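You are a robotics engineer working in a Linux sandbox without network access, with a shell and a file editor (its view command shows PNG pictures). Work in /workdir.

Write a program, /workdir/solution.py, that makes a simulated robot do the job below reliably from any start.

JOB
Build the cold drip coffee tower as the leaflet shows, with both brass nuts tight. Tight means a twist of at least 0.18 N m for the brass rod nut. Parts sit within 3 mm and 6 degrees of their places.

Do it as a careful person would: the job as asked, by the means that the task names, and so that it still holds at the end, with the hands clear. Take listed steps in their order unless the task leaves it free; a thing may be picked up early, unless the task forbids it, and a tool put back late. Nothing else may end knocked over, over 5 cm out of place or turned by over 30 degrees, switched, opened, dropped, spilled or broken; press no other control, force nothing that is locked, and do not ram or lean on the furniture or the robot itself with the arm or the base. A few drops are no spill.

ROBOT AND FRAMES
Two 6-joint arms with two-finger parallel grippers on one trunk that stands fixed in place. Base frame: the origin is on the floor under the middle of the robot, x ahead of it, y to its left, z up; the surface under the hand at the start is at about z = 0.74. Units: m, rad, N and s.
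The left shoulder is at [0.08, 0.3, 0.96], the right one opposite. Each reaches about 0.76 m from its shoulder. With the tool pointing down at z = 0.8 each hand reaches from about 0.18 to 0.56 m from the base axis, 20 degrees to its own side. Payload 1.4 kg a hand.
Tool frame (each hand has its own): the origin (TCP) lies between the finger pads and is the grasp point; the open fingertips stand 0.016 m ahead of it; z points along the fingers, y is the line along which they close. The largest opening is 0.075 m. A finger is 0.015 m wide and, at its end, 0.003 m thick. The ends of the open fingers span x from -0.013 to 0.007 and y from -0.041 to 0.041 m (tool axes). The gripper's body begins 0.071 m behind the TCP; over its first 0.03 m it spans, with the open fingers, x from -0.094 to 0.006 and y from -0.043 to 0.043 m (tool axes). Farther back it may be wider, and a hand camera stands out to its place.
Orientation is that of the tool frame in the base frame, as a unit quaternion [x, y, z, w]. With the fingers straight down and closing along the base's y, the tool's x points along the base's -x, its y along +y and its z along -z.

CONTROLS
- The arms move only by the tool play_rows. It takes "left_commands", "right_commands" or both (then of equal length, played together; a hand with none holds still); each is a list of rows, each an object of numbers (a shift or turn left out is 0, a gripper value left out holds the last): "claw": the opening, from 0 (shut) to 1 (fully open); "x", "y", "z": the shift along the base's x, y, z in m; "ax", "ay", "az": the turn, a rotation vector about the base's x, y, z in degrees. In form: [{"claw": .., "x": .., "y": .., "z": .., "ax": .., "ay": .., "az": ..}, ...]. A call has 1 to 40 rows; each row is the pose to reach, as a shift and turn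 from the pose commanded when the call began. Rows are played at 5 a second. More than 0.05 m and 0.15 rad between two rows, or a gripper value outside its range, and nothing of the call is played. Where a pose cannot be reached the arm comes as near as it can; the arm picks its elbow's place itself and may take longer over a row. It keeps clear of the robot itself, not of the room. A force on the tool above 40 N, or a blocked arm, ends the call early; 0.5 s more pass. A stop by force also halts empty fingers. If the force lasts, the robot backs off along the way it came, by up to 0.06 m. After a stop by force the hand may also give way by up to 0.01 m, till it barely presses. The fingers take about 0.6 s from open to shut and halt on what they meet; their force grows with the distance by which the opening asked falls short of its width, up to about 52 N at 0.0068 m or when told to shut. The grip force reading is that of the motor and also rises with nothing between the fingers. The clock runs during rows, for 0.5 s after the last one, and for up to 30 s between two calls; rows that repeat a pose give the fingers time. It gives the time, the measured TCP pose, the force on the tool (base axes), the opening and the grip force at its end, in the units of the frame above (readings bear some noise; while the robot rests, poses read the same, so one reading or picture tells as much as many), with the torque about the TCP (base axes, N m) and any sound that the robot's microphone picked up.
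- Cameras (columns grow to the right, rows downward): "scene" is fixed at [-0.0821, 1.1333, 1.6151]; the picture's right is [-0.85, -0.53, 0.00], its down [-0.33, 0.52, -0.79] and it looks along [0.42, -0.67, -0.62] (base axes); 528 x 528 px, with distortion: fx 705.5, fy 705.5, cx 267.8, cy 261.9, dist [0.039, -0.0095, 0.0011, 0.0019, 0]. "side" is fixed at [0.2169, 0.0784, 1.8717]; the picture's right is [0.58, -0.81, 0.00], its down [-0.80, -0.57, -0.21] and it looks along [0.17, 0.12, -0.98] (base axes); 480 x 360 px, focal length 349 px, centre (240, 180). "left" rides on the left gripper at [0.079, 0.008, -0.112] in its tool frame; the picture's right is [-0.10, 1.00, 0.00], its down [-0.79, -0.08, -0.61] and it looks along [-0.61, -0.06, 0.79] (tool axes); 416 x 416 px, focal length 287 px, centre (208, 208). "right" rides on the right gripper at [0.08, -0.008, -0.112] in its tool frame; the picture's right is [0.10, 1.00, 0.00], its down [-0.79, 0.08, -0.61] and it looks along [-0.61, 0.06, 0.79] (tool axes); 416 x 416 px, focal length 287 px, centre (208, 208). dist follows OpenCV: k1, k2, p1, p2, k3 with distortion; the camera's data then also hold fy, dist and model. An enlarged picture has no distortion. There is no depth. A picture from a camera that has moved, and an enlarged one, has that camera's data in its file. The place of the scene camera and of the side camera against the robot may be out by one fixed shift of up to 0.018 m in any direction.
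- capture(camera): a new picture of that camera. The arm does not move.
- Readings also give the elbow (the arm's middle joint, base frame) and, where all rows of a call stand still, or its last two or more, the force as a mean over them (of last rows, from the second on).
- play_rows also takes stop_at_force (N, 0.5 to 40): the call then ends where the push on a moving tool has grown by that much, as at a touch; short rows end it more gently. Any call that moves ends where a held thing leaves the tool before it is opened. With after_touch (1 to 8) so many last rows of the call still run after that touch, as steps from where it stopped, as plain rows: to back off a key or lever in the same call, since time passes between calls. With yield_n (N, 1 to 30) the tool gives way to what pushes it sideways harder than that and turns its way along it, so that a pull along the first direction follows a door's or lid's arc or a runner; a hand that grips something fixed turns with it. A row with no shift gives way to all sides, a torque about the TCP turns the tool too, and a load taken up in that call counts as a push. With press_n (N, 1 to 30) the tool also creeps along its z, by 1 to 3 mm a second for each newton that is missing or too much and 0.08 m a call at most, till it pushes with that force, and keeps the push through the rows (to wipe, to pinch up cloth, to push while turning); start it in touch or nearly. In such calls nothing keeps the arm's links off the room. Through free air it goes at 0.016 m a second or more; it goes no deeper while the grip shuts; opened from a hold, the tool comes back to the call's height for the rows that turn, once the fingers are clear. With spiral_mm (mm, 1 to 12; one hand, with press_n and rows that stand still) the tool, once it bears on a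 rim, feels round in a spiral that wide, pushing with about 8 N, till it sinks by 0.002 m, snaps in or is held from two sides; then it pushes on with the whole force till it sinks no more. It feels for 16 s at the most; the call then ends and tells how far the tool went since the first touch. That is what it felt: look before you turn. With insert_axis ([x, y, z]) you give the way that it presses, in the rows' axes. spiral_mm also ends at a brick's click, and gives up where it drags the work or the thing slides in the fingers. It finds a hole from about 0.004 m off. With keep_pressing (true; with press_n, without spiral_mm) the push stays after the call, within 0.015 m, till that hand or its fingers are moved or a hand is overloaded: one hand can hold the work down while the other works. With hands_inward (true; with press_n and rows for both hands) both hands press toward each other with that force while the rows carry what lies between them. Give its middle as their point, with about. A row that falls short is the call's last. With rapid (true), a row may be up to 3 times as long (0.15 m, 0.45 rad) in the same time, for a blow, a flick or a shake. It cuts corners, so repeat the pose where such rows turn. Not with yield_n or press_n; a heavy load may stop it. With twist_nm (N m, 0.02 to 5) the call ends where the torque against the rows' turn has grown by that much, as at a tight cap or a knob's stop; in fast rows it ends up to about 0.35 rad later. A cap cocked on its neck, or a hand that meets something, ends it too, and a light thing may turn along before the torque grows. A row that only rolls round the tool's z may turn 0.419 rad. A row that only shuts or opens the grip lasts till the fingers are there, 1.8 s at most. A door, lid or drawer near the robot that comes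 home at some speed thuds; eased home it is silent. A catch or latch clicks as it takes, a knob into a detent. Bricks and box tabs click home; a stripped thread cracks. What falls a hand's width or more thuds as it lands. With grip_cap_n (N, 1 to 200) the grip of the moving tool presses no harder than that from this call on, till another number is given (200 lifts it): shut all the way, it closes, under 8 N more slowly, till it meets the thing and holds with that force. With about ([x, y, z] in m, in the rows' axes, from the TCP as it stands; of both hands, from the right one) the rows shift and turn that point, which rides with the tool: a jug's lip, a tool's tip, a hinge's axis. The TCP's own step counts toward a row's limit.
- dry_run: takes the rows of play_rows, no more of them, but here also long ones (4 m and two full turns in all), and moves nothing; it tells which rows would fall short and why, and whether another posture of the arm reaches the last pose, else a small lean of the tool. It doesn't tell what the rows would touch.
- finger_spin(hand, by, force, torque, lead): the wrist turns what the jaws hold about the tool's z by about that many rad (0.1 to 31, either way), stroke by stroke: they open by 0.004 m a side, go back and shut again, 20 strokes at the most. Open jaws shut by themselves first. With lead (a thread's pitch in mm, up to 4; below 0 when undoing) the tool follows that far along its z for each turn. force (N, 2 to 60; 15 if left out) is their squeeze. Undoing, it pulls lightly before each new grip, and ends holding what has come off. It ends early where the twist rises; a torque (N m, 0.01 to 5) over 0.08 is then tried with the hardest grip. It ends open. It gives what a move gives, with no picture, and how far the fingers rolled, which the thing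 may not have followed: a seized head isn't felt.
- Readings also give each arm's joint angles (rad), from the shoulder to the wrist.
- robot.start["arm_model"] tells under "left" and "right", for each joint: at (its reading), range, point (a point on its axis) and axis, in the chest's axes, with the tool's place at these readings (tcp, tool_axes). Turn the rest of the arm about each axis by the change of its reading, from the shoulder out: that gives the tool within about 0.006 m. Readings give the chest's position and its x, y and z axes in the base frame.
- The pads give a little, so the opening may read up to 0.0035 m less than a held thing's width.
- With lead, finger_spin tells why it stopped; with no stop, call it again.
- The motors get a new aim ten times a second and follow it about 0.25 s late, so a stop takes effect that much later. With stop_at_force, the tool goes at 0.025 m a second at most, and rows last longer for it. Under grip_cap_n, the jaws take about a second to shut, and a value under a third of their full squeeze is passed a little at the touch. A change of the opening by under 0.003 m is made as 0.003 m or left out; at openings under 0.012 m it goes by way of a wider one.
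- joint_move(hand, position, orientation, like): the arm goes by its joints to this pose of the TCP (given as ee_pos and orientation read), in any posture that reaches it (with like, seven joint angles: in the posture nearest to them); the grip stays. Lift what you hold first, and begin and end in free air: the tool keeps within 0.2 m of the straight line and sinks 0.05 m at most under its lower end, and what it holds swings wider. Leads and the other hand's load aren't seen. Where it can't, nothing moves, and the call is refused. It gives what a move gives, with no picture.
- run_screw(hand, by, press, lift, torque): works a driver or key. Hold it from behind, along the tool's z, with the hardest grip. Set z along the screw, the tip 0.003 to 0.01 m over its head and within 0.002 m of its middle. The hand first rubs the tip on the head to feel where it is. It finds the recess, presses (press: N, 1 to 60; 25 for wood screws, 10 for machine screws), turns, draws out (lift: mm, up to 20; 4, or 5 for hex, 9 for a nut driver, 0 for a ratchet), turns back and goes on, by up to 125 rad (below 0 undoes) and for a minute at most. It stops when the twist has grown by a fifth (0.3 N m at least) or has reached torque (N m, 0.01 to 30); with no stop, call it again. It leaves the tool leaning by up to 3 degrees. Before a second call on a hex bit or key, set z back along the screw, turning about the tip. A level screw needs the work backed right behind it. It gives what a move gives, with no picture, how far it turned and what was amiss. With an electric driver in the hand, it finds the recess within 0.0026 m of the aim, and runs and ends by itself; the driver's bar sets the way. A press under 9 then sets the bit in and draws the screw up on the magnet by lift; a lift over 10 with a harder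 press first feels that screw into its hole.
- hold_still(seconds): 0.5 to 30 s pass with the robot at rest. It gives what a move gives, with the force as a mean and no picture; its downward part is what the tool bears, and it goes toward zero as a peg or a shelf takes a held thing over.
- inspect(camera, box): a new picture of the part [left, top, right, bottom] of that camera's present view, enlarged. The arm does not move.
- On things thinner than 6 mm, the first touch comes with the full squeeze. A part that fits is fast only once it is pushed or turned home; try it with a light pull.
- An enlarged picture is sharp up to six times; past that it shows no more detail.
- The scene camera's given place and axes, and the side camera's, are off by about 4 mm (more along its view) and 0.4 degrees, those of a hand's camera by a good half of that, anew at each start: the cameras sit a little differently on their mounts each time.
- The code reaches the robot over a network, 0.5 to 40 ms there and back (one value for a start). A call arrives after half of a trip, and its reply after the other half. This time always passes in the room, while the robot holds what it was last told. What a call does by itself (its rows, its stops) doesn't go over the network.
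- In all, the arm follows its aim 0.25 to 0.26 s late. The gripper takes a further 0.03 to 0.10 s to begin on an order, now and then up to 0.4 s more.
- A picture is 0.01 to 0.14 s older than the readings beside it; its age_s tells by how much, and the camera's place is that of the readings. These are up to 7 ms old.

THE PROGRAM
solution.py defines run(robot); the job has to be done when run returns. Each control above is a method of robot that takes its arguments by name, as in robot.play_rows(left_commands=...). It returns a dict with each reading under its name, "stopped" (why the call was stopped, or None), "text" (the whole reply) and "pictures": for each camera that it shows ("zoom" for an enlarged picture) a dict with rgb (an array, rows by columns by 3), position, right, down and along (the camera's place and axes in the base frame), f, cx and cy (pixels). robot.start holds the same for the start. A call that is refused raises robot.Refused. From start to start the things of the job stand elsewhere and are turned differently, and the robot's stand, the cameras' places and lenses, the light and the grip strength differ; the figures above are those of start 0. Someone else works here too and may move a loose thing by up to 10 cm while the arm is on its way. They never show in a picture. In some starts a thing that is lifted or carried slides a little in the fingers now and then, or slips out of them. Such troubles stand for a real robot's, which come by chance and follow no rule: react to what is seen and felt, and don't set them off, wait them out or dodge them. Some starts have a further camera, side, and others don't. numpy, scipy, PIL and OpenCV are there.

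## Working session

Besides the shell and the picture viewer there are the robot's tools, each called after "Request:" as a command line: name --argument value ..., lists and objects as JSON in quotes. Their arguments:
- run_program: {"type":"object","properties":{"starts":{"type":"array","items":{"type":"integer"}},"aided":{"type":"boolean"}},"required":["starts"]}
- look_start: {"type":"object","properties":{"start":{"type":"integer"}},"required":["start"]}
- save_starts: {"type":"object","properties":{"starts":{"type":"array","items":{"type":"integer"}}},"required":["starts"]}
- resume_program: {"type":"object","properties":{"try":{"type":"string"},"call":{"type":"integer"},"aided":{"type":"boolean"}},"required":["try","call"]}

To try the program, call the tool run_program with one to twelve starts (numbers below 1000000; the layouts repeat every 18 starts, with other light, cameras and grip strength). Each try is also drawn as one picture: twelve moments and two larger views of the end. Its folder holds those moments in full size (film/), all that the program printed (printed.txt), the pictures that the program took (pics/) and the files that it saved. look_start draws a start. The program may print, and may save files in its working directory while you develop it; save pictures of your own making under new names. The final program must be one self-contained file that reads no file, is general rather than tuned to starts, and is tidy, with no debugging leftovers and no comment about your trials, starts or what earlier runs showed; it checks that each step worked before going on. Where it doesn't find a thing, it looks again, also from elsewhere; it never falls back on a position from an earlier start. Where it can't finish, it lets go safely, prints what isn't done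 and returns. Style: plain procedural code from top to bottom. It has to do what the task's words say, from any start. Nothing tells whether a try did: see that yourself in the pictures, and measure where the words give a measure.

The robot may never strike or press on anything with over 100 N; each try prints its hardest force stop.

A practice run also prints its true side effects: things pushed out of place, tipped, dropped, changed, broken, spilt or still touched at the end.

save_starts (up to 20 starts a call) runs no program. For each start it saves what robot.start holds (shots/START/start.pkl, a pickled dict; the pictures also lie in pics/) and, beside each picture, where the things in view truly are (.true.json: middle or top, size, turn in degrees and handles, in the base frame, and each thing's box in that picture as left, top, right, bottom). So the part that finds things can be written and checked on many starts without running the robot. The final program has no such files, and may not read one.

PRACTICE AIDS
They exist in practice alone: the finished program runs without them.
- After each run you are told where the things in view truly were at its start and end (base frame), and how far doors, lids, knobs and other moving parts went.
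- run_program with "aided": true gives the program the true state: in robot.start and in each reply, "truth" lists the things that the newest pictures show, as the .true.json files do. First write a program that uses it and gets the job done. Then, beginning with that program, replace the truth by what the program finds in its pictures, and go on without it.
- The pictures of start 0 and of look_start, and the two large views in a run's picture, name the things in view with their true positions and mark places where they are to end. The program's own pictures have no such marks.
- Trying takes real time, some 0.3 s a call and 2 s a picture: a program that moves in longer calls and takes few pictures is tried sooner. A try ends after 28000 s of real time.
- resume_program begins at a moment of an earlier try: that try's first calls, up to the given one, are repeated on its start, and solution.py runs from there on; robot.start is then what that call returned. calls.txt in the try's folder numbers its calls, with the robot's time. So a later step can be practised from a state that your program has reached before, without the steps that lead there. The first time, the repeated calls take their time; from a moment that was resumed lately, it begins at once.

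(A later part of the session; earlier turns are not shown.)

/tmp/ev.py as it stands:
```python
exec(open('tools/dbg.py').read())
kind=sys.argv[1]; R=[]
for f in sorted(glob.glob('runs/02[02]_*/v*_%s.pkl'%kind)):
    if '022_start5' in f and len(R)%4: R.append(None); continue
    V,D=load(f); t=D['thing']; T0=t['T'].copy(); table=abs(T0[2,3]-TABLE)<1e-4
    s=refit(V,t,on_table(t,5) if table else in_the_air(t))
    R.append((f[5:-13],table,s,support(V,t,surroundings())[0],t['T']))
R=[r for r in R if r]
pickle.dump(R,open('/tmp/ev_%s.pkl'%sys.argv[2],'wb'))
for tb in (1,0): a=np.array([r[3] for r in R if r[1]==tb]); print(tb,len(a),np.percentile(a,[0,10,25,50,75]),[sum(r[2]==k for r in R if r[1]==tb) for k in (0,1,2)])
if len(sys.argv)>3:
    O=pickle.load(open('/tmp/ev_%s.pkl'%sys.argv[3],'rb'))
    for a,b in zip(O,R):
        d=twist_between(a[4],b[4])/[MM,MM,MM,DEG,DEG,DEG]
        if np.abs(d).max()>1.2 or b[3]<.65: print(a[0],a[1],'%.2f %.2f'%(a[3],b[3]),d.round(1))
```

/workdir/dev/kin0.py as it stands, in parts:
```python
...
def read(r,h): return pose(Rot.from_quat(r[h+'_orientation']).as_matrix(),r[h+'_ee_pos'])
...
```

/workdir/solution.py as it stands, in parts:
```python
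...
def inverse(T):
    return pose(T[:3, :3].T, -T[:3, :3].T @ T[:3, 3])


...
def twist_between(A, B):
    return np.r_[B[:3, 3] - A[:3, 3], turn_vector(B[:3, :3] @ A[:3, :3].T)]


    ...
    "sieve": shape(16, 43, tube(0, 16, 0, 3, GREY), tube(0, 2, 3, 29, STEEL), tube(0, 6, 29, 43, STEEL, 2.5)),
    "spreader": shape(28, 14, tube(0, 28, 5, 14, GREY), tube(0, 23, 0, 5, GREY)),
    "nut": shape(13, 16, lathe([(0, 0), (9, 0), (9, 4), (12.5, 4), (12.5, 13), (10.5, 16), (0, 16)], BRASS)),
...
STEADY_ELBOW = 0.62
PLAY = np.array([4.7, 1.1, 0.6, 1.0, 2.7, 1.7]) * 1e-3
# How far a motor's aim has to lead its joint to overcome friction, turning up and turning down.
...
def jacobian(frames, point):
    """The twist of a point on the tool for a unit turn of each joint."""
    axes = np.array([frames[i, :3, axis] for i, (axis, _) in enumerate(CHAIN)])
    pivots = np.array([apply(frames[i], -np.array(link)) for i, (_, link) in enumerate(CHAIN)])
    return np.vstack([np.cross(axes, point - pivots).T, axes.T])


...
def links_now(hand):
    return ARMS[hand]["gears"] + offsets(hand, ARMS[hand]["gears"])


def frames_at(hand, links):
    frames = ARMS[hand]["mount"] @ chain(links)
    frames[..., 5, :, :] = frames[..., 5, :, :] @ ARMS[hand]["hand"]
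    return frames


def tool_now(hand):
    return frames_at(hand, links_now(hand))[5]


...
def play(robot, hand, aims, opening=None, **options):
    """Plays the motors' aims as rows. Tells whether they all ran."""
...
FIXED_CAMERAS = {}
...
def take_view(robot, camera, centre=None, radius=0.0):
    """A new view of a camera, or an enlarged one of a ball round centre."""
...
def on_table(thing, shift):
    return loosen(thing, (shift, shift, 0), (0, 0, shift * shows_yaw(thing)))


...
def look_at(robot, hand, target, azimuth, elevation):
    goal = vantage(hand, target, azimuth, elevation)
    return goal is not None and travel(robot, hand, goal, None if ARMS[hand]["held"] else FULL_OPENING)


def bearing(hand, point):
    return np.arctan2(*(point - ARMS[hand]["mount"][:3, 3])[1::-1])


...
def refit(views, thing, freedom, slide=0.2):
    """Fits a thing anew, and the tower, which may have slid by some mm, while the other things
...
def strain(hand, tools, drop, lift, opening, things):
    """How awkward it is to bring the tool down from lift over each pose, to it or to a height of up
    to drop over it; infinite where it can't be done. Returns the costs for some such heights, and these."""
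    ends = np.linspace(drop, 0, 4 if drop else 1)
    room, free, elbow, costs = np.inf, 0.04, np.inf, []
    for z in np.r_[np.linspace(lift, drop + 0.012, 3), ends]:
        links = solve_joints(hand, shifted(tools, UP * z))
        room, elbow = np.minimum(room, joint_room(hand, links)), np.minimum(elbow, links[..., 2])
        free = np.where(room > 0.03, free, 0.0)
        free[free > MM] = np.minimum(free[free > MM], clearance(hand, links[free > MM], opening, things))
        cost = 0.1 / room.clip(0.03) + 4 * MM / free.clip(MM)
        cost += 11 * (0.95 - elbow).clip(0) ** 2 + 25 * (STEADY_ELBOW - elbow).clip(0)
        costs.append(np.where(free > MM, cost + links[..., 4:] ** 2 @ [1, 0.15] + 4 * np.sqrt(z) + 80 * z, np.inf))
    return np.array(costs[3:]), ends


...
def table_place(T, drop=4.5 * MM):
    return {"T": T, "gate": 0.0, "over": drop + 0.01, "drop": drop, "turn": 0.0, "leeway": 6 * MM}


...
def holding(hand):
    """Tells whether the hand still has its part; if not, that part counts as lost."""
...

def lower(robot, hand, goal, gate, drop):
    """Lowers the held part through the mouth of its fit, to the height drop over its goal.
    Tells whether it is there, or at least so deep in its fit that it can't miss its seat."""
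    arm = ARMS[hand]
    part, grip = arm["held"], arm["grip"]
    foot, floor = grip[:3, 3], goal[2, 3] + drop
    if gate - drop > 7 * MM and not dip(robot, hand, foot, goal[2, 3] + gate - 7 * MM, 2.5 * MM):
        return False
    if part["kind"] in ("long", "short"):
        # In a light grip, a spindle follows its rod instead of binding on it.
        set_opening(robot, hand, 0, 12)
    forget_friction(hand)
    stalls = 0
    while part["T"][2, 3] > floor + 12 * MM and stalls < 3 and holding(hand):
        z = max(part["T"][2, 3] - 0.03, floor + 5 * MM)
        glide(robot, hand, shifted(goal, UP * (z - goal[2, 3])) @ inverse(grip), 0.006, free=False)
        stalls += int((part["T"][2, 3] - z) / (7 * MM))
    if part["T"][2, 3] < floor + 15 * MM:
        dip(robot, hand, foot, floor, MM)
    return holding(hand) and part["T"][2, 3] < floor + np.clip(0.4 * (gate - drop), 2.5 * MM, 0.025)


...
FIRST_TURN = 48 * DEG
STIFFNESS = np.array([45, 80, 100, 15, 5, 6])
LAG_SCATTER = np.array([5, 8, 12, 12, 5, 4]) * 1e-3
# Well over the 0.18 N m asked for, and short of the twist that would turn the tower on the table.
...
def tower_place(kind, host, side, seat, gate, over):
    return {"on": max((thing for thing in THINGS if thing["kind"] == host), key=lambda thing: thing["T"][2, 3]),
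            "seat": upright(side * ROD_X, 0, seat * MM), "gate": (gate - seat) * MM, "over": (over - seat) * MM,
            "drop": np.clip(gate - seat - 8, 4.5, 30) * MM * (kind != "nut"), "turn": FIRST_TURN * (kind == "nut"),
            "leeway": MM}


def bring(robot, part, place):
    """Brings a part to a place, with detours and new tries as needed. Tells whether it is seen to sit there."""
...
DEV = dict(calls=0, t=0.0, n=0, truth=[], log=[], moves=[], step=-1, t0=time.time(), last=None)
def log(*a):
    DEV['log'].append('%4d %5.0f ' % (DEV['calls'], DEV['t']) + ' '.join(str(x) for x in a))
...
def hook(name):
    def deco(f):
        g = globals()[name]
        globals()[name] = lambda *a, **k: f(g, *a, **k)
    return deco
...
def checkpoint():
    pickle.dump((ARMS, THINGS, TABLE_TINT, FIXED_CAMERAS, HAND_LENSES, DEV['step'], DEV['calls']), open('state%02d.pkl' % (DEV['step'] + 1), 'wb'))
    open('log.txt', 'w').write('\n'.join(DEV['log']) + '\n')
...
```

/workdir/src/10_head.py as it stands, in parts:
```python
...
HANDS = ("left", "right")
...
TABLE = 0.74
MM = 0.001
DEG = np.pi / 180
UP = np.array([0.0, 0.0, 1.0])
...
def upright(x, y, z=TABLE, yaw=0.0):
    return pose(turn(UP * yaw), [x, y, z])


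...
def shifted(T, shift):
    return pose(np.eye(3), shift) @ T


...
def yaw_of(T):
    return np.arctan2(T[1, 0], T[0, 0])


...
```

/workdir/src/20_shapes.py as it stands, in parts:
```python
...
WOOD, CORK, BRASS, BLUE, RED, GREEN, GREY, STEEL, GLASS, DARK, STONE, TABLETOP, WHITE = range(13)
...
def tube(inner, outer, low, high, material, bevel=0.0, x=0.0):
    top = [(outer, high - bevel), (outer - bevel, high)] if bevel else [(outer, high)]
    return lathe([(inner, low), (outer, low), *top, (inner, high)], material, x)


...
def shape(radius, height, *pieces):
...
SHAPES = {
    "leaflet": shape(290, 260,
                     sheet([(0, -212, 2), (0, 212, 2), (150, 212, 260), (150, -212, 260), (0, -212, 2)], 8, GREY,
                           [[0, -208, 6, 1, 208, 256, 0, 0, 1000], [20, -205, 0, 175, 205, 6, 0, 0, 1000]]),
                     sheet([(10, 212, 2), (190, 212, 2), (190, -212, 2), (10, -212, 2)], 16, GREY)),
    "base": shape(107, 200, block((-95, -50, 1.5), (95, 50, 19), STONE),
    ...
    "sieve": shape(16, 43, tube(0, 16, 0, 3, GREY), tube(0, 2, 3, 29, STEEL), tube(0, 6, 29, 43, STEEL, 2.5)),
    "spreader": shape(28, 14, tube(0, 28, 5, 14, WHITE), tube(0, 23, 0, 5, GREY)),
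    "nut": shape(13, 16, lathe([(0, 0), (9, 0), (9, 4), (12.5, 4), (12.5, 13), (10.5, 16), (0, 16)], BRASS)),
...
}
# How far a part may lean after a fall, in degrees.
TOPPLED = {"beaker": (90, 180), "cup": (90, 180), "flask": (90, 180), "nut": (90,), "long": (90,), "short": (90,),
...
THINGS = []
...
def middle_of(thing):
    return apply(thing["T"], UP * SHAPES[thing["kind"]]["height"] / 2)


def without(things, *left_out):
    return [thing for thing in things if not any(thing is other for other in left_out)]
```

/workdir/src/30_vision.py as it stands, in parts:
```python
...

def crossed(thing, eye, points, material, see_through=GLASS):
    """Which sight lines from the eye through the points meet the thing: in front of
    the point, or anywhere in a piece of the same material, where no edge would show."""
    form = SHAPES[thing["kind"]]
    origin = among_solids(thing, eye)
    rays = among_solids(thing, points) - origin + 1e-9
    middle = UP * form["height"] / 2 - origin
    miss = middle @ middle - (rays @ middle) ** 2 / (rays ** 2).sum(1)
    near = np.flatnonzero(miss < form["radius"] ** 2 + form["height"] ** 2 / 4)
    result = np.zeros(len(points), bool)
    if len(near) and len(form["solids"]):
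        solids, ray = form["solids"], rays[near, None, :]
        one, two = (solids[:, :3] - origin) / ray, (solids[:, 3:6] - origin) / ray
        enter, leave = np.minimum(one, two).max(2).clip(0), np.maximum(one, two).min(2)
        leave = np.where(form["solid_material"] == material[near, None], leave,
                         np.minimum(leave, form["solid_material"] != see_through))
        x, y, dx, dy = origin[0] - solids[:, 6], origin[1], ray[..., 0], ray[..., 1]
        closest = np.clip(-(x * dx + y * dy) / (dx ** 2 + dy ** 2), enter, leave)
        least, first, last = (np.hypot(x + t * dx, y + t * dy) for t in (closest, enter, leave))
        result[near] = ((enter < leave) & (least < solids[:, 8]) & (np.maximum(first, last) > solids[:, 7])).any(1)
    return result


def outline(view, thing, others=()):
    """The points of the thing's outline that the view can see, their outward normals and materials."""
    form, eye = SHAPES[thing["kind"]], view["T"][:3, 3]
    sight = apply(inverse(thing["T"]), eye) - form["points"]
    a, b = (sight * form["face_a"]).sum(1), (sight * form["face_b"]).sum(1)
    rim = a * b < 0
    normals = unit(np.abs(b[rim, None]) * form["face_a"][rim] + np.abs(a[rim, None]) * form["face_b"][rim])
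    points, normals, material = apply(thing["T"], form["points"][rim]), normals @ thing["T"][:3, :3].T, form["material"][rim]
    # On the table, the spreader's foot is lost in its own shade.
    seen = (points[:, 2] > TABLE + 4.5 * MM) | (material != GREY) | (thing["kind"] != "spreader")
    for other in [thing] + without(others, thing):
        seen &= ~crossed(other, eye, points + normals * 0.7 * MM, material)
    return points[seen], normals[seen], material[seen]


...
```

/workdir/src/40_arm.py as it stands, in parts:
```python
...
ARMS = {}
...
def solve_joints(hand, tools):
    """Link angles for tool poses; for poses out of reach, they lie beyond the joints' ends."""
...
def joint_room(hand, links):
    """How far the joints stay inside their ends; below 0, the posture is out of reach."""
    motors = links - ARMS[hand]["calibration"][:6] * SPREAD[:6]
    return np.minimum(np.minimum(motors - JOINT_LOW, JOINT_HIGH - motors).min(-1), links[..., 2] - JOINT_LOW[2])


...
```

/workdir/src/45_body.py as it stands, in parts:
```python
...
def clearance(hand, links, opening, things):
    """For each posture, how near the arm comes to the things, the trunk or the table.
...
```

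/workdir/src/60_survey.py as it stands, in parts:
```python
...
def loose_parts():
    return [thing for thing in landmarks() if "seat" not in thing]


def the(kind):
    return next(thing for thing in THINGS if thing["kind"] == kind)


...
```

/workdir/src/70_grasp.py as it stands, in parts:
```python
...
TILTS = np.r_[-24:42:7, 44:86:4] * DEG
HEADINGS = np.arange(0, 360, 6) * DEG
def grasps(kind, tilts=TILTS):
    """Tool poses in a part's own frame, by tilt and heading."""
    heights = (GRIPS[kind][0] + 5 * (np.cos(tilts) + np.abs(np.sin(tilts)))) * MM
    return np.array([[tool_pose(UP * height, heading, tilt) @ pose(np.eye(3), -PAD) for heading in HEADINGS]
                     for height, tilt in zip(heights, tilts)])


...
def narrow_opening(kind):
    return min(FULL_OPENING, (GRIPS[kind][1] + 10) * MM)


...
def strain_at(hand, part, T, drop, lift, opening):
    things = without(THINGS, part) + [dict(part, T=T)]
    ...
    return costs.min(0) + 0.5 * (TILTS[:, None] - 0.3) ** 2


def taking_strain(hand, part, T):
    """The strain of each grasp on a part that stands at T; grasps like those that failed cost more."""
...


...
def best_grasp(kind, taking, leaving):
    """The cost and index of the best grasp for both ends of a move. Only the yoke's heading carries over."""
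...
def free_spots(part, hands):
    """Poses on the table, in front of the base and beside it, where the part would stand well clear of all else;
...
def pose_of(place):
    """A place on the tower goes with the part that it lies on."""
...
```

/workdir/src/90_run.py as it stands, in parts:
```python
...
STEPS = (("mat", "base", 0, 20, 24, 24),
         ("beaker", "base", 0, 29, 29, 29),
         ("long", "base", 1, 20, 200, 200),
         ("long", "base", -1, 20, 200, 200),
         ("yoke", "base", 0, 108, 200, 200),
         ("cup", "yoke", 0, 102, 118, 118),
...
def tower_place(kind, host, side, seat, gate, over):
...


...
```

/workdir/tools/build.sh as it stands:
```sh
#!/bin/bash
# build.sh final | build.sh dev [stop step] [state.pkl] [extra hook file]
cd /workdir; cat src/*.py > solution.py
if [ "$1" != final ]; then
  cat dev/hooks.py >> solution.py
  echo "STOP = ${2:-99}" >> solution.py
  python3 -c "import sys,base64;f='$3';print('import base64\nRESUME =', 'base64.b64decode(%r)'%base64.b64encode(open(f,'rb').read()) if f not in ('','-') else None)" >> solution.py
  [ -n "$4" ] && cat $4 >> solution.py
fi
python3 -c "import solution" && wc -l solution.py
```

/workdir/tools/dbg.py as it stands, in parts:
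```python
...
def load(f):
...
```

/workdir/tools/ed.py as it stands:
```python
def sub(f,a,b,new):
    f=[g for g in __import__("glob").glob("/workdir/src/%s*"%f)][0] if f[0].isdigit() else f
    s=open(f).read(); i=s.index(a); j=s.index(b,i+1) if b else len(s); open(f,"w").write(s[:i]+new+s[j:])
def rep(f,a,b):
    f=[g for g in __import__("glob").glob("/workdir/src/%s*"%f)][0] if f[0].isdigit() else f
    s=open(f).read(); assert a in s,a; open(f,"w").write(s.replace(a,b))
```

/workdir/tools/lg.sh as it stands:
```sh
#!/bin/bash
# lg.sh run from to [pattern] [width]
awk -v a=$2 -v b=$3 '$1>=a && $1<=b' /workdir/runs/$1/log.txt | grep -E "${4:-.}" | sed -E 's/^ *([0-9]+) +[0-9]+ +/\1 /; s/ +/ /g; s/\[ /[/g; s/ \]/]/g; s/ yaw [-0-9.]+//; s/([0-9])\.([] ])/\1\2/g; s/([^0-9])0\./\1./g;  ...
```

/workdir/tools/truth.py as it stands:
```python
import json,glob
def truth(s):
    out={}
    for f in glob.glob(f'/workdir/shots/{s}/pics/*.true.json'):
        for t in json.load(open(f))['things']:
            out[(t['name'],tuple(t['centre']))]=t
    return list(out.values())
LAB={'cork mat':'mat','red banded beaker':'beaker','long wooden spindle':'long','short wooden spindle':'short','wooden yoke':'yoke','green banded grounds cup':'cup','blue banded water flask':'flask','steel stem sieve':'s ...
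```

```bash
cd /workdir && python3 - <<'E'
exec(open('/workdir/tools/ed.py').read())
rep('20','tube(0, 28, 5, 14, WHITE), tube(0, 23, 0, 5, GREY))','tube(0, 28, 5, 14, GREY), tube(0, 23, 0, 5, GREY))')
rep('20','# How far a part may lean after','''# On the table, the spreader's wall mirrors its green, and what lies under the rim is lost in the shade.
SHADED_SPREADER = shape(28, 14, tube(0, 28, 5, 14, WHITE), tube(0, 23, 0, 5, GREY))
# How far a part may lean after''')
rep('30','''def crossed(thing,''','''def looks_of(thing):
    shaded = thing["kind"] == "spreader" and middle_of(thing)[2] < TABLE + 9 * MM
    return SHADED_SPREADER if shaded else SHAPES[thing["kind"]]


def crossed(thing,''')
rep('30','''    form = SHAPES[thing["kind"]]
    origin = among''','''    form = looks_of(thing)
    origin = among''')
rep('30','''form, eye = SHAPES[thing["kind"]], view["T"][:3, 3]''','''form, eye = looks_of(thing), view["T"][:3, 3]''')
rep('30','''    # On the table, the spreader's foot is lost in its own shade.
    seen = (points[:, 2] > TABLE + 4.5 * MM) | (material != GREY) | (thing["kind"] != "spreader")
''','''    seen = (points[:, 2] > TABLE + 4.5 * MM) | (material != GREY) | (form is not SHADED_SPREADER)
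''')
E
python3 /tmp/ev.py spreader new old; cat tools/surveytest.py | head -30; sed -n 1,58p src/60_survey.py
```

```text
1 24 [0.41 0.92 0.96 0.98 0.99] [1, 1, 22]
0 44 [0.79 0.81 0.83 0.86 0.92] [0, 11, 33]
022_start2/v0574 True 0.34 0.41 [-1.7  0.2  0.   0.   0.   0. ]
022_start2/v0613 True 0.47 0.96 [-6.4 -0.3  0.   0.   0.   0. ]
exec(open('/workdir/tools/dbg.py').read())
LAY=pickle.load(open('/workdir/dev/layouts.pkl','rb'))
def check(s):
    tr=LAY[s%18]; A=[];B=[]
    for t in landmarks():
        A.append(t['T'][:2,3]); B.append(min([u['T'][:2,3] for u in tr if u['kind']==t['kind']],key=lambda c:np.linalg.norm(c-t['T'][:2,3])))
    A,B=np.array(A),np.array(B); ok=np.linalg.norm(A-B,axis=1)<.03; X=np.c_[B,np.ones(len(B))]; e=np.linalg.norm(A-X@np.linalg.lstsq(X[ok],A[ok],rcond=None)[0],axis=1)*1e3
    return 'miss %s bad %s yaw %s'%(missing_kinds(),[(t['kind'],round(float(x),1)) for t,x in zip(landmarks(),e) if x>1.3],[round(float(yaw_of(t['T'])/DEG),1) for t in tower()])
if __name__=='__main__':
  for r in sys.argv[1:]:
    V,D=load('runs/%s/v*_survey.pkl'%r); s=int(r.split('start')[1]); t0=time.time(); print(r,'was',check(s))
    for h in HANDS: calibrate(h,np.zeros(21))
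    for v in V: v['T']=camera_basis(v['camera'],v['gears'])[0] if 'gears' in v else twisted(v['T'],np.r_[unit(RANDOM.normal(size=3))*.018,RANDOM.normal(0,.005,3)])
    n=sum('gears' not in v for v in V)+16
    P=piece_together(V[:n]); print('  ',len(P),'of',n,check(s),'%.0fs'%(time.time()-t0),*['%s %.2f'%(t['kind'][:4],x) for t in THINGS for x in [support(P,t,surroundings())[0]] if x<least_support(t)+.15])
# ---------------------------------------------------------------- finding the things

FIXED_CAMERAS = {}
HAND_LENSES = {}
SEARCH_ORDER = ("leaflet", "base", "yoke", "yoke", "long", "long", "short", "short", "lid", "mat", "spreader",
                "valve", "flask", "beaker", "cup", "nut", "nut", "sieve")
SEARCH_YAWS = {"leaflet": range(-48, 49, 4), "base": range(0, 180, 8), "yoke": range(0, 180, 10)}
TABLE_MIDDLE, TABLE_REACH = np.array([0.55, 0.0, TABLE]), 0.85
# Postures of the left arm, high over everything, from which its camera sweeps its half of the table.
OVERLOOKS = np.array([(1.0, -0.3, 1.8, 1.4, 0.4, 1.5), (0.4, 0.5, 0.9, 1.4, 0.3, 1.1), (-0.7, 0.0, 1.6, 1.2, -0.3, 1.5),
                      (-0.3, -0.2, 1.8, 1.35, 0.0, 0.0), (-0.8, -0.3, 1.8, 1.4, -0.1, -1.2),
                      (-0.3, 0.3, 1.2, 1.3, -0.3, -1.5), (0.8, 0.1, 1.6, 1.2, 0.5, -1.4), (0.7, -0.2, 1.8, 1.35, 0.0, 0.0)])


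def lens_now(camera):
    if camera in FIXED_CAMERAS:
        return FIXED_CAMERAS[camera]
    return dict(HAND_LENSES[camera], T=tool_now(camera) @ ARMS[camera]["camera"])


def hide_arms(view):
    """Takes the arms out of a view's clear part. Round the fingers, what is plainly too bright or colourful stays."""
    fingers = dict(view, clear=np.ones_like(view["clear"]))
    for hand in HANDS:
        for centres, (_, side, piece) in zip(body_at(hand, links_now(hand), ARMS[hand]["opening"]), BODY):
            cover(fingers if side else view, centres, piece[:, 3] * 1.15 + (1 if hand == view["camera"] else 2) * MM)
    if "maps" in view:
        colourful = sum(view["maps"][m] // 4 for m in (WOOD, CORK, BRASS, BLUE)) > 38
        plain = view["rgb"].max(2) > np.where(colourful, 45, 130)
        view["clear"] &= fingers["clear"] | cv2.erode(plain.astype(np.uint8), np.ones((5, 5)))
    return view


def park(robot, hand, points=TABLE_MIDDLE + grid(0.5, 0.05) * [0.5, 1, 0]):
    """Folds an arm away at its side, where it hides the fewest of the points from the fixed cameras."""
    postures = np.array([(yaw * SIDE[hand], -0.45, 1.95, 1.4, 0, 0) for yaw in (1.3, 0.7, 1.9)])
    hidden = sum(in_the_way(hand, postures[:, None], lens["T"][:3, 3], points).mean(1) for lens in FIXED_CAMERAS.values())
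    goal = postures[np.argmin(hidden + np.array([0, 0.02, 0.05]))]
    return np.abs(links_now(hand) - goal).max() < 0.2 or travel(robot, hand, goal)


def take_view(robot, camera, centre=None, radius=0.0):
    """A new view of a camera, or an enlarged one of a ball round centre."""
    lens = lens_now(camera)
    share = 1.0
    if centre is not None:
        share = 2 * radius * lens["f"] / np.linalg.norm(centre - lens["T"][:3, 3]) / lens["size"].min()
    if share > 0.8 and camera in HANDS:
        picture = robot.capture(camera=camera)["pictures"][camera]
    else:
        half = lens["size"] * np.clip(share, 1 / 6, 0.8) / 2
        middle = np.clip(project(lens, centre), half, lens["size"] - half)
        box = np.r_[middle - half, middle + half].round().astype(int).tolist()
        picture = robot.inspect(camera=camera, box=box)["pictures"]["zoom"]
    view = dict(make_view(picture, camera), T=lens["T"].copy())
    if camera in HANDS:
        view["gears"] = ARMS[camera]["gears"]
    return hide_arms(view)
```

```bash
cd /workdir && cat tools/plantest.py; tools/lg.sh 022_start15 225 275 "plan|STEP|TRUTH|base" 150; grep base runs/022_start15/log.txt | head -2 | cut -c1-200; cat src/45_body.py
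```

```text
exec(open('/workdir/tools/dbg.py').read())
OUT=pickle.load(open('/workdir/dev/layouts.pkl','rb')); OUT[10][-2]['T']=upright(.62,.07,TABLE,.09)
for s in map(int,sys.argv[1:]):
    S=pickle.load(open(f'shots/{s}/start.pkl','rb'))
    for h in HANDS: set_up_arm(S,h); c=np.zeros(21); c[[8,10,14]]=-.004,-.017,-.005; calibrate(h,c/SPREAD)
    THINGS[:]=OUT[s]; base=THINGS[-1]; left=THINGS[:-2]; out=[]; t0=time.time()
    for step in STEPS:
        kind=step[0]; place=tower_place(*step)
        part=[t for t in left if t['kind']==kind][0]; left=without(left,part); goal=pose_of(place)
        A={h:taking_strain(h,part,part['T']) for h in HANDS}; B={h:over_stroke(strain_at(h,part,goal,place['drop'],place['over']+.02,narrow_opening(kind)),place['turn']) for h in HANDS}
        c,(i,j),h=min(best_grasp(kind,A[h],B[h])+(h,) for h in HANDS)
        rg=lambda X:'/'.join(h[0]+'%.0f..%.0f'%tuple(TILTS[np.isfinite(X[h]).any(1)][[0,-1]]/DEG) for h in HANDS if np.isfinite(X[h]).any())
        if np.isfinite(c):
            ARMS[h].update(held=part,grip=inverse(grasps(kind)[i,j])); d=plan_placing(h,place)[1]; ARMS[h]['held']=None
            if c>3.5 or d or kind in('beaker',): out.append('%s %s%.0f(%.1f+%.1f)%s'%(kind[:3],h[0],TILTS[i]/DEG,A[h][i,j],c-A[h][i,j],'v%.0f'%(d/MM) if d else ''))
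        else: out.append('*%s[%s>%s]'%(kind[:3].upper(),rg(A),rg(B)))
        part['T']=goal; part['seat']=place['seat']
    print(s,' '.join(out),flush=True)
265 TRUTH long wooden spindle [.605, -.06, .804] [.76, .848] 0 -171.0
265 ==== STEP 4 ('yoke', 'base', 0, 108, 200, 200) real 891
265 plan yoke [595.7 278.1 740] None 15.5s
  60    88 stock before [] leaf 0.12 base 0.82 yoke 0.97 yoke 0.96 long 1.00 long 1.00 shor 1.00 shor 0.99 lid 0.83 mat 1.00 spre 0.86 valv 0.87 flas 0.69 beak 0.72 cup 0.87 nut 0.96 nut 0.93 siev 0.8
  75   165 stock before [] leaf 0.51 base 0.83 yoke 0.96 yoke 0.96 long 1.00 long 1.00 shor 0.99 shor 0.98 lid 0.82 mat 1.00 spre 0.85 valv 0.88 flas 0.79 beak 0.77 cup 0.89 nut 0.96 nut 0.93 siev 0.8
# ---------------------------------------------------------------- the room that an arm takes up

FULL_OPENING = 0.075
# A finger's cross-sections in mm: z, x from, x to, thickness.
FINGER = np.array([(-72, -95, 8, 24), (-60, -95, 8, 24), (-50, -58, 7, 24), (-10, -25, 6, 6.5), (3, -16, 6, 4.5),
                   (16, -3, 6, 2.4)])


def balls(a, b, radius):
    count = int(np.linalg.norm(np.subtract(b, a)) / max(1.3 * radius, 5)) + 2
    return np.c_[np.linspace(a, b, count), np.full(count, radius)] * MM


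def finger_balls(side, levels):
    rows = []
    for z in levels:
        low, high, radius = (np.interp(z, FINGER[:, 0], column) for column in FINGER.T[1:] * [[1], [1], [0.5]])
        rows.append(balls((low + radius, side * radius, z), (high - radius, side * radius, z), radius))
    return np.vstack(rows)


# Convex pieces: the frame that carries each, the side to which it opens, and its balls.
BODY = [(1, 0, balls((0, 0, -190), (0, 0, 0), 42)),
        (2, 0, balls((60, 0, -245), (0, 0, -215), 50)),
        (2, 0, balls((0, 0, -215), (0, 0, 0), 40)),
        (3, 0, np.vstack([balls((0, 0, -74), (-50, 0, -20), 42), balls((0, 0, 0), (-55, 0, 0), 40)])),
        (5, 0, balls((-44, 0, -170), (-44, 0, -115), 34)),
        (5, 0, balls((-20, 0, -126), (80, 0, -123), 10)),
        (5, 0, balls((85, -8, -122), (85, 8, -122), 16)),
        (5, 0, np.vstack([balls((-73, y, -78), (-16, y, -78), 22) for y in (-23, 0, 23)]
                         + [balls((x, -39, -64), (x, 39, -64), 8) for x in (-87, -1)]))]
BODY += [(5, side, finger_balls(side, levels))
         for levels in ((-60, -50, -38, -28, -20, -14, -10), (-10, -5, 0, 4, 8, 12, 14.7)) for side in (1, -1)]
BODY_RADII = np.concatenate([piece[:, 3] for _, _, piece in BODY])
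PAD = np.array([1, 0, 11]) * MM
# The farther a piece of the hand lies from the pads, the less sure its place is.
BODY_MARGINS = np.concatenate([(frame == 5) * 7 * MM * ramp(np.linalg.norm(piece[:, :3] - PAD, axis=1), 0.02, 0.09)
                               for frame, _, piece in BODY])


def body_at(hand, links, opening):
    """The centres of the balls, piece by piece."""
    frames = frames_at(hand, links)
    return [apply_each(frames[..., frame, :, :], piece[:, :3] + [0, side * opening / 2, 0])
            for frame, side, piece in BODY]


def room_around(centres, radii, things):
    """For each set of balls, its least distance from the things, up to 4 cm."""
    least = np.full(centres.shape[:-2], 0.04)
    flat = centres.reshape(-1, 3)
    flat = flat[flat[:, 2] < TABLE + 0.4]
    for thing in things:
        if (np.abs(flat[:, :2] - thing["T"][:2, 3]).max(1) < SHAPES[thing["kind"]]["radius"] + 0.09).any():
            least = np.minimum(least, gap(thing, centres, radii).min(-1))
    return least


def clearance(hand, links, opening, things):
    """For each posture, how near the arm comes to the things, the trunk or the table.
    Fingertips are meant to go near the table, so their height counts tenfold."""
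    centres = np.concatenate(body_at(hand, links, opening), -2)
    height = (centres[..., 2] - BODY_RADII - TABLE) * np.where(BODY_RADII < 6 * MM, 10, 1)
    return np.min([height.min(-1), room_around(centres, BODY_RADII + BODY_MARGINS, things),
                   room_around(centres, BODY_RADII + 3.5 * BODY_MARGINS, [TRUNK])], 0)


def arms_apart(hand, links, other_links):
    large = BODY_RADII > 11.5 * MM
    own, other = (np.concatenate(body_at(h, q, 0.075), -2)[..., large, :]
                  for h, q in ((hand, links), (OTHER[hand], other_links)))
    squares = (own ** 2).sum(-1)[..., None] + (other ** 2).sum(-1) - 2 * own @ other.T
    return (np.sqrt(np.abs(squares)) - BODY_RADII[large] - BODY_RADII[large, None]).min((-1, -2))


def travel_clearance(hand, links, opening=FULL_OPENING):
    """The clearance of an arm under way, with its load, also from the other arm."""
    arm = ARMS[hand]
    things = without(THINGS, arm["held"])
    tools = frames_at(hand, links)[..., 5, :, :]
    least = np.minimum(clearance(hand, links, opening, things), tools[..., 2, 3] - TABLE - 0.016)
    if arm["held"]:
        points = SHAPES[arm["held"]["kind"]]["points"]
        load = apply_each(tools @ arm["grip"], points[RANDOM.integers(len(points), size=100)])
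        least = np.minimum(least, np.minimum(room_around(load, 0.0, things + [TRUNK]), load[..., 2].min(-1) - TABLE))
    return np.minimum(least, arms_apart(hand, links, links_now(OTHER[hand])))


def joint_path(corners, step):
    """Postures along straight legs in joint space, so near that nothing moves much over step between two."""
    lengths = np.r_[0, np.cumsum(np.linalg.norm(np.diff(corners, axis=0) * [0.6, 0.6, 0.4, 0.3, 0.25, 0.15], axis=1))]
    at = np.linspace(0, lengths[-1], int(lengths[-1] / step) + 2)
    return np.column_stack([np.interp(at, lengths, column) for column in np.transpose(corners)])


def random_stops(hand, ends, boldness):
    """Two postures to pass on the way between two ends: the tool drawn up and back from each, or a swerve of the joints."""
    tools = frames_at(hand, ends)[:, 5]
    tools[:, :3, 3] += RANDOM.uniform(0, 0.16, (2, 1)) * UP - RANDOM.uniform(0, 0.35, (2, 1)) ** 2 * tools[:, :3, 2]
    swerve = RANDOM.uniform([-0.2, -1, -0.4, -0.7, -0.2, -0.2], [0.2, 0, 0.9, 0.5, 0.2, 0.2], (2, 6)) * boldness
    return np.where(RANDOM.random((2, 1)) < 0.5, solve_joints(hand, tools),
                    ends + (ends[::-1] - ends) * RANDOM.uniform(0, 0.7, (2, 1)) ** 2 + swerve)


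def plan_path(hand, goal, opening):
    """The corners of a short way to a posture that keeps clear of everything, or None."""
    ends = np.array([links_now(hand), goal])
    end_room, end_points = travel_clearance(hand, ends, opening), frames_at(hand, ends)[:, 5, :3, 3]
    stops = best_stops = ends + (ends[::-1] - ends) / 4
    passable, best_cost = None, np.inf
    for attempt in range(600):
        if attempt > 20 and attempt % 2:
            stops = best_stops + RANDOM.normal(0, 0.12, (2, 6)) * RANDOM.uniform(0, 1.3, (2, 1)) ** 2
        elif attempt:
            stops = np.where(RANDOM.random((2, 1)) < 0.7, random_stops(hand, ends, min(1.3, 0.2 + attempt / 30)), best_stops)
        way = np.vstack([ends[0], stops.clip(JOINT_LOW + 0.08, JOINT_HIGH - 0.08), goal])
        for step in (0.04, 0.012):
            path = joint_path(way, step)
            away = np.linalg.norm(frames_at(hand, path)[:, 5, None, :3, 3] - end_points, axis=2)
            wanted = np.minimum(0.03, (end_room - 0.003 - 0.2 * np.abs(end_room) + 0.15 * away).min(1))
            shortfall = np.maximum(wanted - travel_clearance(hand, path, opening), 0)
            cost = step * (shortfall + 0.0005).sum()
            if cost > best_cost:
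                break
        else:
            best_stops, best_cost = way[1:3], cost
            if (shortfall <= (0.6 + attempt / 3000) * wanted.clip(0)).all():
                passable, worst = way, shortfall.max()
        if passable is not None and worst <= attempt * 0.1 * MM:
            break
    return passable


def in_the_way(hand, links, eyes, points):
    """Whether the arm, fingers aside, comes between an eye and a point."""
    large = BODY_RADII > 13 * MM
    centres = np.concatenate(body_at(hand, links, 0.0), -2)[..., large, :] - points[..., None, :]
    sight = (eyes - points)[..., None, :]
    along = np.clip((centres * sight).sum(-1) / (sight ** 2).sum(-1), 0, 1)
    return (np.linalg.norm(centres - along[..., None] * sight, axis=-1) < BODY_RADII[large] + 0.02).any(-1)
```

```bash
cd /workdir && cat > /tmp/a.py <<'E'
exec(open('tools/dbg.py').read())
a,t,c,f,h,*_=pickle.load(open('runs/022_start15/state04.pkl','rb')); ARMS.update(a); THINGS[:]=t
place=tower_place(*STEPS[4])
for part in [t for t in loose_parts() if t['kind']=='yoke']:
    kind='yoke'; print(part['T'][:2,3],yaw_of(part['T'])/DEG)
    taking = {hand: taking_strain(hand, part, part["T"]) for hand in HANDS}
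    leaving = {hand: strain_at(hand, part, pose_of(place), place["drop"], place["over"] + 0.02, narrow_opening(kind)) for hand in HANDS}
    for X in taking,leaving:
        for h in HANDS: 
            ok=np.isfinite(X[h]); print(h,X[h].min(),(TILTS[ok.any(1)]/DEG).round(),(HEADINGS[ok.any(0)]/DEG).round())
S=free_spots(part,['left','left']); print(len(S))
for T in S[::max(1,len(S)//25)]:
    out=[]
    for yaw in (0,45,90,135):
        T=upright(*T[:2,3],TABLE,yaw*DEG); b={h:taking_strain(h,part,T) for h in HANDS}
        out.append((round(min(best_grasp(kind,taking[h],b[h])[0] for h in HANDS),1),round(min(best_grasp(kind,b[h],leaving[h])[0] for h in HANDS),1)))
    print(T[:2,3],np.array(out).ravel())
E
python3 /tmp/a.py
```

```text
[0.6  0.28] 95.52760014594826
left 1.386747728182967 [-24. -17. -10.  -3.   4.  18.  25.  32.  39.  44.  48.  52.] [  0.   6.  12.  18.  24. 144. 150. 156. 162. 180. 186. 192. 198. 204. 210. 216. 222. 228. 234. 306. 312. 318. 324. 330. 336. 342.]
right inf [] []
left 3.1283128697818094 [44. 48. 52. 56. 60. 64. 68. 72. 76. 80. 84.] [252. 258. 264. 270. 276. 282. 288. 294.]
right 3.1773297117341848 [52. 56. 60. 64. 68. 72. 76. 80. 84.] [252. 258. 264. 270. 276. 282. 288. 294.]
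[ 0.66 -0.19] 75.84210709849516
left inf [] []
right 1.428189630382516 [32. 39. 44. 48. 52.] [306. 312. 318. 324. 330. 336. 342. 348. 354.]
left 3.1283128697818094 [44. 48. 52. 56. 60. 64. 68. 72. 76. 80. 84.] [252. 258. 264. 270. 276. 282. 288. 294.]
right 3.1773297117341848 [52. 56. 60. 64. 68. 72. 76. 80. 84.] [252. 258. 264. 270. 276. 282. 288. 294.]
36
[0.69 0.41] [inf inf inf inf inf inf inf inf]
[0.69 0.34] [inf inf inf inf inf inf inf inf]
[0.69 0.27] [inf inf inf inf inf inf inf inf]
[0.73 0.41] [inf inf inf inf inf inf inf inf]
[0.69 0.38] [inf inf inf inf inf inf inf inf]
[0.69 0.45] [inf inf inf inf inf inf inf inf]
[0.73 0.45] [inf inf inf inf inf inf inf inf]
[0.73 0.38] [inf inf inf inf inf inf inf inf]
[0.73 0.31] [inf inf inf inf inf inf inf inf]
[0.73 0.34] [inf inf inf inf inf inf inf inf]
[0.73 0.27] [inf inf inf inf inf inf inf inf]
[ 0.66 -0.22] [3.4 inf 2.8 inf 3.1 inf inf inf]
[ 0.62 -0.18] [3.4 inf 2.8 inf 2.9 inf inf inf]
[ 0.66 -0.18] [3.5 inf 2.8 inf 3.1 inf inf inf]
[ 0.66 -0.25] [ 3.3  inf  2.8  inf  3.1  inf 11.3  inf]
[ 0.62 -0.25] [3.3 inf 2.8 inf 3.1 inf 4.9 inf]
[ 0.62 -0.22] [3.3 inf 2.8 inf 3.  inf 6.6 inf]
[ 0.66 -0.32] [3.2 inf 2.8 inf 3.3 inf 4.9 inf]
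[ 0.69 -0.29] [3.5 inf 2.9 inf 7.  inf inf inf]
[ 0.73 -0.22] [4.6 inf 3.3 inf inf inf inf inf]
[ 0.66 -0.29] [3.3 inf 2.8 inf 3.2 inf 5.8 inf]
[ 0.59 -0.29] [3.1 inf 2.7 inf 3.2 inf 4.1 inf]
[ 0.62 -0.29] [3.2 inf 2.7 inf 3.1 inf 4.6 inf]
[ 0.59 -0.36] [3.  inf 2.9 inf 3.3 inf 3.9 inf]
[ 0.69 -0.22] [3.7 inf 2.9 inf 4.7 inf inf inf]
[ 0.62 -0.32] [3.1 inf 3.6 inf 3.1 inf 4.3 inf]
[ 0.73 -0.32] [3.8 inf 3.2 inf inf inf inf inf]
[ 0.66 -0.36] [3.1 inf 3.  inf 5.  inf 4.7 inf]
[ 0.69 -0.32] [ 3.4  inf  2.9  inf  inf  inf 17.   inf]
[ 0.62 -0.36] [3.1 inf 3.1 inf 3.2 inf 4.2 inf]
[ 0.73 -0.25] [4.2 inf 3.2 inf inf inf inf inf]
[ 0.69 -0.39] [ 3.3  inf  2.9  inf  inf  inf 11.4  inf]
[ 0.69 -0.36] [ 3.3  inf  2.9  inf  inf  inf 12.   inf]
[ 0.73 -0.39] [3.7 inf 4.2 inf inf inf inf inf]
[ 0.73 -0.43] [3.9 inf inf inf inf inf inf inf]
[ 0.69 -0.43] [ 3.3  inf  4.2  inf  inf  inf 11.3  inf]
```

```bash
cd /workdir && python3 tools/plantest.py 15; cat > /tmp/a.py <<'E'
exec(open('tools/dbg.py').read())
a,t,c,f,h,*_=pickle.load(open('runs/022_start15/state04.pkl','rb')); ARMS.update(a); THINGS[:]=t
place=tower_place(*STEPS[4]); print(the('base')['T'][:2,3],yaw_of(the('base')['T'])/DEG,[ARMS[h]['mount'][:3,3] for h in HANDS])
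part=[t for t in loose_parts() if t['kind']=='yoke'][0]
G=grasps('yoke'); P=pose_of(place)
for hand,H in (('left',(216,222,228,234,240)),('right',(300,306,312,318,324))):
  for z in (200+20,190,170,138):
    tools=shifted(P,UP*(z-108)*MM)@G[:,[x//6 for x in H]]
    L=solve_joints(hand,tools); room=joint_room(hand,L); free=clearance(hand,L,.075,without(THINGS,part))
    print(hand,z)
    for j in range(len(H)): print('  ',H[j],' '.join('%2.0f:%3.0f'%(TILTS[i]/DEG,free[i,j]/MM) for i in range(len(TILTS)-5) if room[i,j]>.03))
own=clearance('left',solve_joints('left',upright(.5,.3,.9)@G[10]),.075,[dict(part,T=upright(.5,.3,.9))]); print((own[:16]/MM).round(1))
E
python3 /tmp/a.py
```

```text
15 *MAT[>l39..64/r39..64] bea r56(0.9+1.5) *YOK[l-24..52>l48..84/r48..84] sie l48(0.7+2.4)v8 nut r52(4.7+1.2) lid l56(4.0+1.7)
[0.61 0.02] 91.16670034483296 [array([0.06, 0.3 , 0.96]), array([ 0.06, -0.3 ,  0.96])]
left 220
   216 48: 40 52: 40 56: 40 60: 40 64: 40
   222 48: 40 52: 40 56: 40 60: 40 64: 40
   228 44: 40 48: 40 52: 40 56: 40 60: 40 64: 39
   234 44: 40 48: 40 52: 40 56: 40 60: 40 64: 39
   240 44: 40 48: 40 52: 40 56: 40 60: 40 64: 38
left 190
   216 44: 30 48: 27 52: 24 56: 21 60: 17 64: 14
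   222 44: 27 48: 24 52: 21 56: 19 60: 15 64: 12
   228 44: 25 48: 22 52: 19 56: 17 60: 14 64: 11
   234 44: 23 48: 21 52: 18 56: 16 60: 13 64: 11
   240 44: 22 48: 20 52: 18 56: 16 60: 14 64: 12
left 170
   216 44: 15 48: 12 52:  8 56:  4 60: -0 64: -4
   222 44: 11 48:  8 52:  4 56:  1 60: -2 64: -6
   228 39: 13 44:  9 48:  5 52:  2 56: -1 60: -5 64: -8
   234 39: 11 44:  7 48:  4 52:  2 56: -1 60: -4 64: -5
   240 39: 10 44:  7 48:  5 52:  3 56:  2 60:  0 64: -0
left 138
   216 39: -5 44:-11 48:-15 52:-16 56:-13 60:-12 64:-13
   222 39: -8 44:-14 48:-17 52:-18 56:-16 60:-19 64:-17
   228 39:-11 44:-16 48:-18 52:-17 56:-18 60:-16 64:-18
   234 39:-11 44:-12 48:-13 52:-12 56:-13 60:-13 64:-12
   240 39: -9 44: -9 48: -9 52: -9 56: -8 60: -7 64: -8
right 220
   300 52: 40 56: 40 60: 40 64: 38
   306 52: 40 56: 40 60: 40 64: 39
   312 52: 40 56: 40 60: 40 64: 39
   318 52: 40 56: 40 60: 40 64: 40
   324 52: 40 56: 40 60: 40 64: 40
right 190
   300 48: 20 52: 18 56: 16 60: 14 64: 12
   306 48: 21 52: 18 56: 16 60: 13 64: 11
   312 48: 22 52: 19 56: 17 60: 14 64: 11
   318 48: 24 52: 21 56: 19 60: 15 64: 12
   324 52: 24 56: 21 60: 17 64: 14
right 170
   300 48:  5 52:  3 56:  2 60:  0 64: -0
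   306 48:  4 52:  2 56: -1 60: -4 64: -5
   312 48:  5 52:  2 56: -1 60: -5 64: -8
   318 48:  8 52:  4 56:  1 60: -2 64: -6
   324 48: 12 52:  8 56:  4 60: -0 64: -4
right 138
   300 44: -9 48: -9 52: -9 56: -8 60: -7 64: -8
   306 44:-12 48:-13 52:-12 56:-13 60:-13 64:-12
   312 44:-16 48:-18 52:-17 56:-18 60:-16 64:-18
   318 44:-14 48:-17 52:-18 56:-16 60:-19 64:-17
   324 48:-15 52:-16 56:-13 60:-12 64:-13
[ 3.5  3.5  3.5  3.5  3.5  3.5  3.5  3.5  3.5  1.5 -1.6 -3.  -5.3 -5.3 -5.3 -5.3]
```

```bash
cd /workdir && python3 - <<'E'
exec(open('/workdir/tools/ed.py').read())
rep('70','ends = np.linspace(drop, 0, 4 if drop else 1)','ends = drop * np.array([1, 0.7, 0.45, 0.2, 0] if drop else [0])')
rep('90','np.clip(gate - seat - 8, 4.5, 30)','np.clip(gate - seat - 8, 4.5, 68)')
rep('85','STIFFNESS = np.array([45, 80, 100, 15, 5, 6])\n','')
rep('40','PLAY = np.array(','STIFFNESS = np.array([45, 80, 100, 15, 5, 6])\nPLAY = np.array(')
rep('80','def lower(robot','''def press(robot, hand, depth):
    """Pushes straight down, harder and harder, till the tool has sunk by about depth."""
    arm, start = ARMS[hand], tool_now(hand)
    for _ in range(9):
        tool = shifted(start, UP * (tool_now(hand) - start)[2, 3])
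        if start[2, 3] - tool[2, 3] > depth or not holding(hand):
            break
        links = solve_joints(hand, tool)
        push = -3 * jacobian(frames_at(hand, links), tool[:3, 3])[2] / STIFFNESS
        play(robot, hand, [arm["aim"] + links - links_now(hand) + push] * 3)


def lower(robot''')
E
python3 tools/plantest.py 15 1 0
cat > dev/x_valve.py <<'E'
def truth_of(robot, *kinds):
    robot.capture(camera='scene')
    log(' TRUTH', *['%s %s %s %s' % (t['name'][-6:], t['centre'], t['foot_top_z'], t['tilt']) for t in DEV['truth'] if any(k in t['name'] for k in kinds)])
@hook('lower')
def _(g, robot, hand, goal, *a):
    part = ARMS[hand]['held']; r = g(robot, hand, goal, *a)
    if part['kind'] in ('valve', 'lid') and 'seat' in the('flask'):
        truth_of(robot, part['kind'], 'flask'); real_play = play
        def spy(*a, **k):
            r = real_play(*a, **k); log(' press', r, twist_between(goal, part['T']) / [MM, MM, MM, DEG, DEG, DEG], 'F', DEV['last'][hand + '_force'], 'lag', ((ARMS[hand]['aim'] - ARMS[hand]['gears']) * 1e3).round()); truth_of(robot, part['kind'], 'flask'); return r
        globals()['play'] = spy; press(robot, hand, 0.02 if part['kind'] == 'valve' and not r else part['T'][2, 3] - goal[2, 3] - 2 * MM); play(robot, hand, [ARMS[hand]['gears']] * 2); globals()['play'] = real_play
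        return True
    return r
@hook('strain_at')
def _(g, hand, part, *a):
    return g(hand, part, *a) + (part['kind'] == 'valve') * 6 * (1.1 - TILTS[:, None]).clip(0)
@hook('clear_the_site')
def _(g, robot):
    if the('base')['T'][0, 3] > .57: return g(robot)
    DEV['limit'] = DEV['calls'] + 330
    if the('spreader')['T'][0, 3] > .7:
        log('==== STEP spreader'); log('RESULT', bring(robot, the('spreader'), table_place(free_spots(the('spreader'), ['right'])[0])))
    flask = the('flask'); hand = 'left' if flask['T'][1, 3] > 0 else 'right'; c = middle_of(flask)
    views = []
    for aside in (-.6, .6):
        if look_at(robot, hand, c, bearing(hand, c) + aside, .6): views.append(take_view(robot, hand, c, .13))
    refit(views + [take_view(robot, cam, c, .13) for cam in FIXED_CAMERAS], flask, on_table(flask, 5))
    flask['seat'] = inverse(the('base')['T']) @ flask['T']
    for kind, seat, gate, over in (('valve', 3, 16, 83), ('lid', 80, 6, 27)):
        log('==== STEP', kind); DEV['limit'] = DEV['calls'] + 200
        place = dict(on=flask, seat=flask['seat'] @ upright(0, 0, seat * MM), gate=gate * MM, over=over * MM, drop=max(4.5, gate - 8) * MM, turn=0., leeway=MM)
        log('RESULT', bring(robot, the(kind), place)); the(kind)['seat'] = place['seat']; checkpoint()
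    raise SystemExit
E
tools/build.sh dev 5 - dev/x_valve.py; python3 -c "import ast;ast.parse(open('solution.py').read())"
```

```text
15 *MAT[>l39..64/r39..64] bea r56(0.9+1.5) yok l48(1.7+7.6)v68 sie l48(0.7+2.4)v8 nut r52(4.7+1.2) lid l56(4.0+1.7)
1 mat r18(0.6+1.9)v3 bea r18(0.7+1.1) lon r80(4.3+2.3) yok r32(2.0+5.4)v48 nut l52(6.9+1.2)
0 mat l18(0.6+1.9)v3 bea l60(0.9+1.5)
2358 solution.py
```

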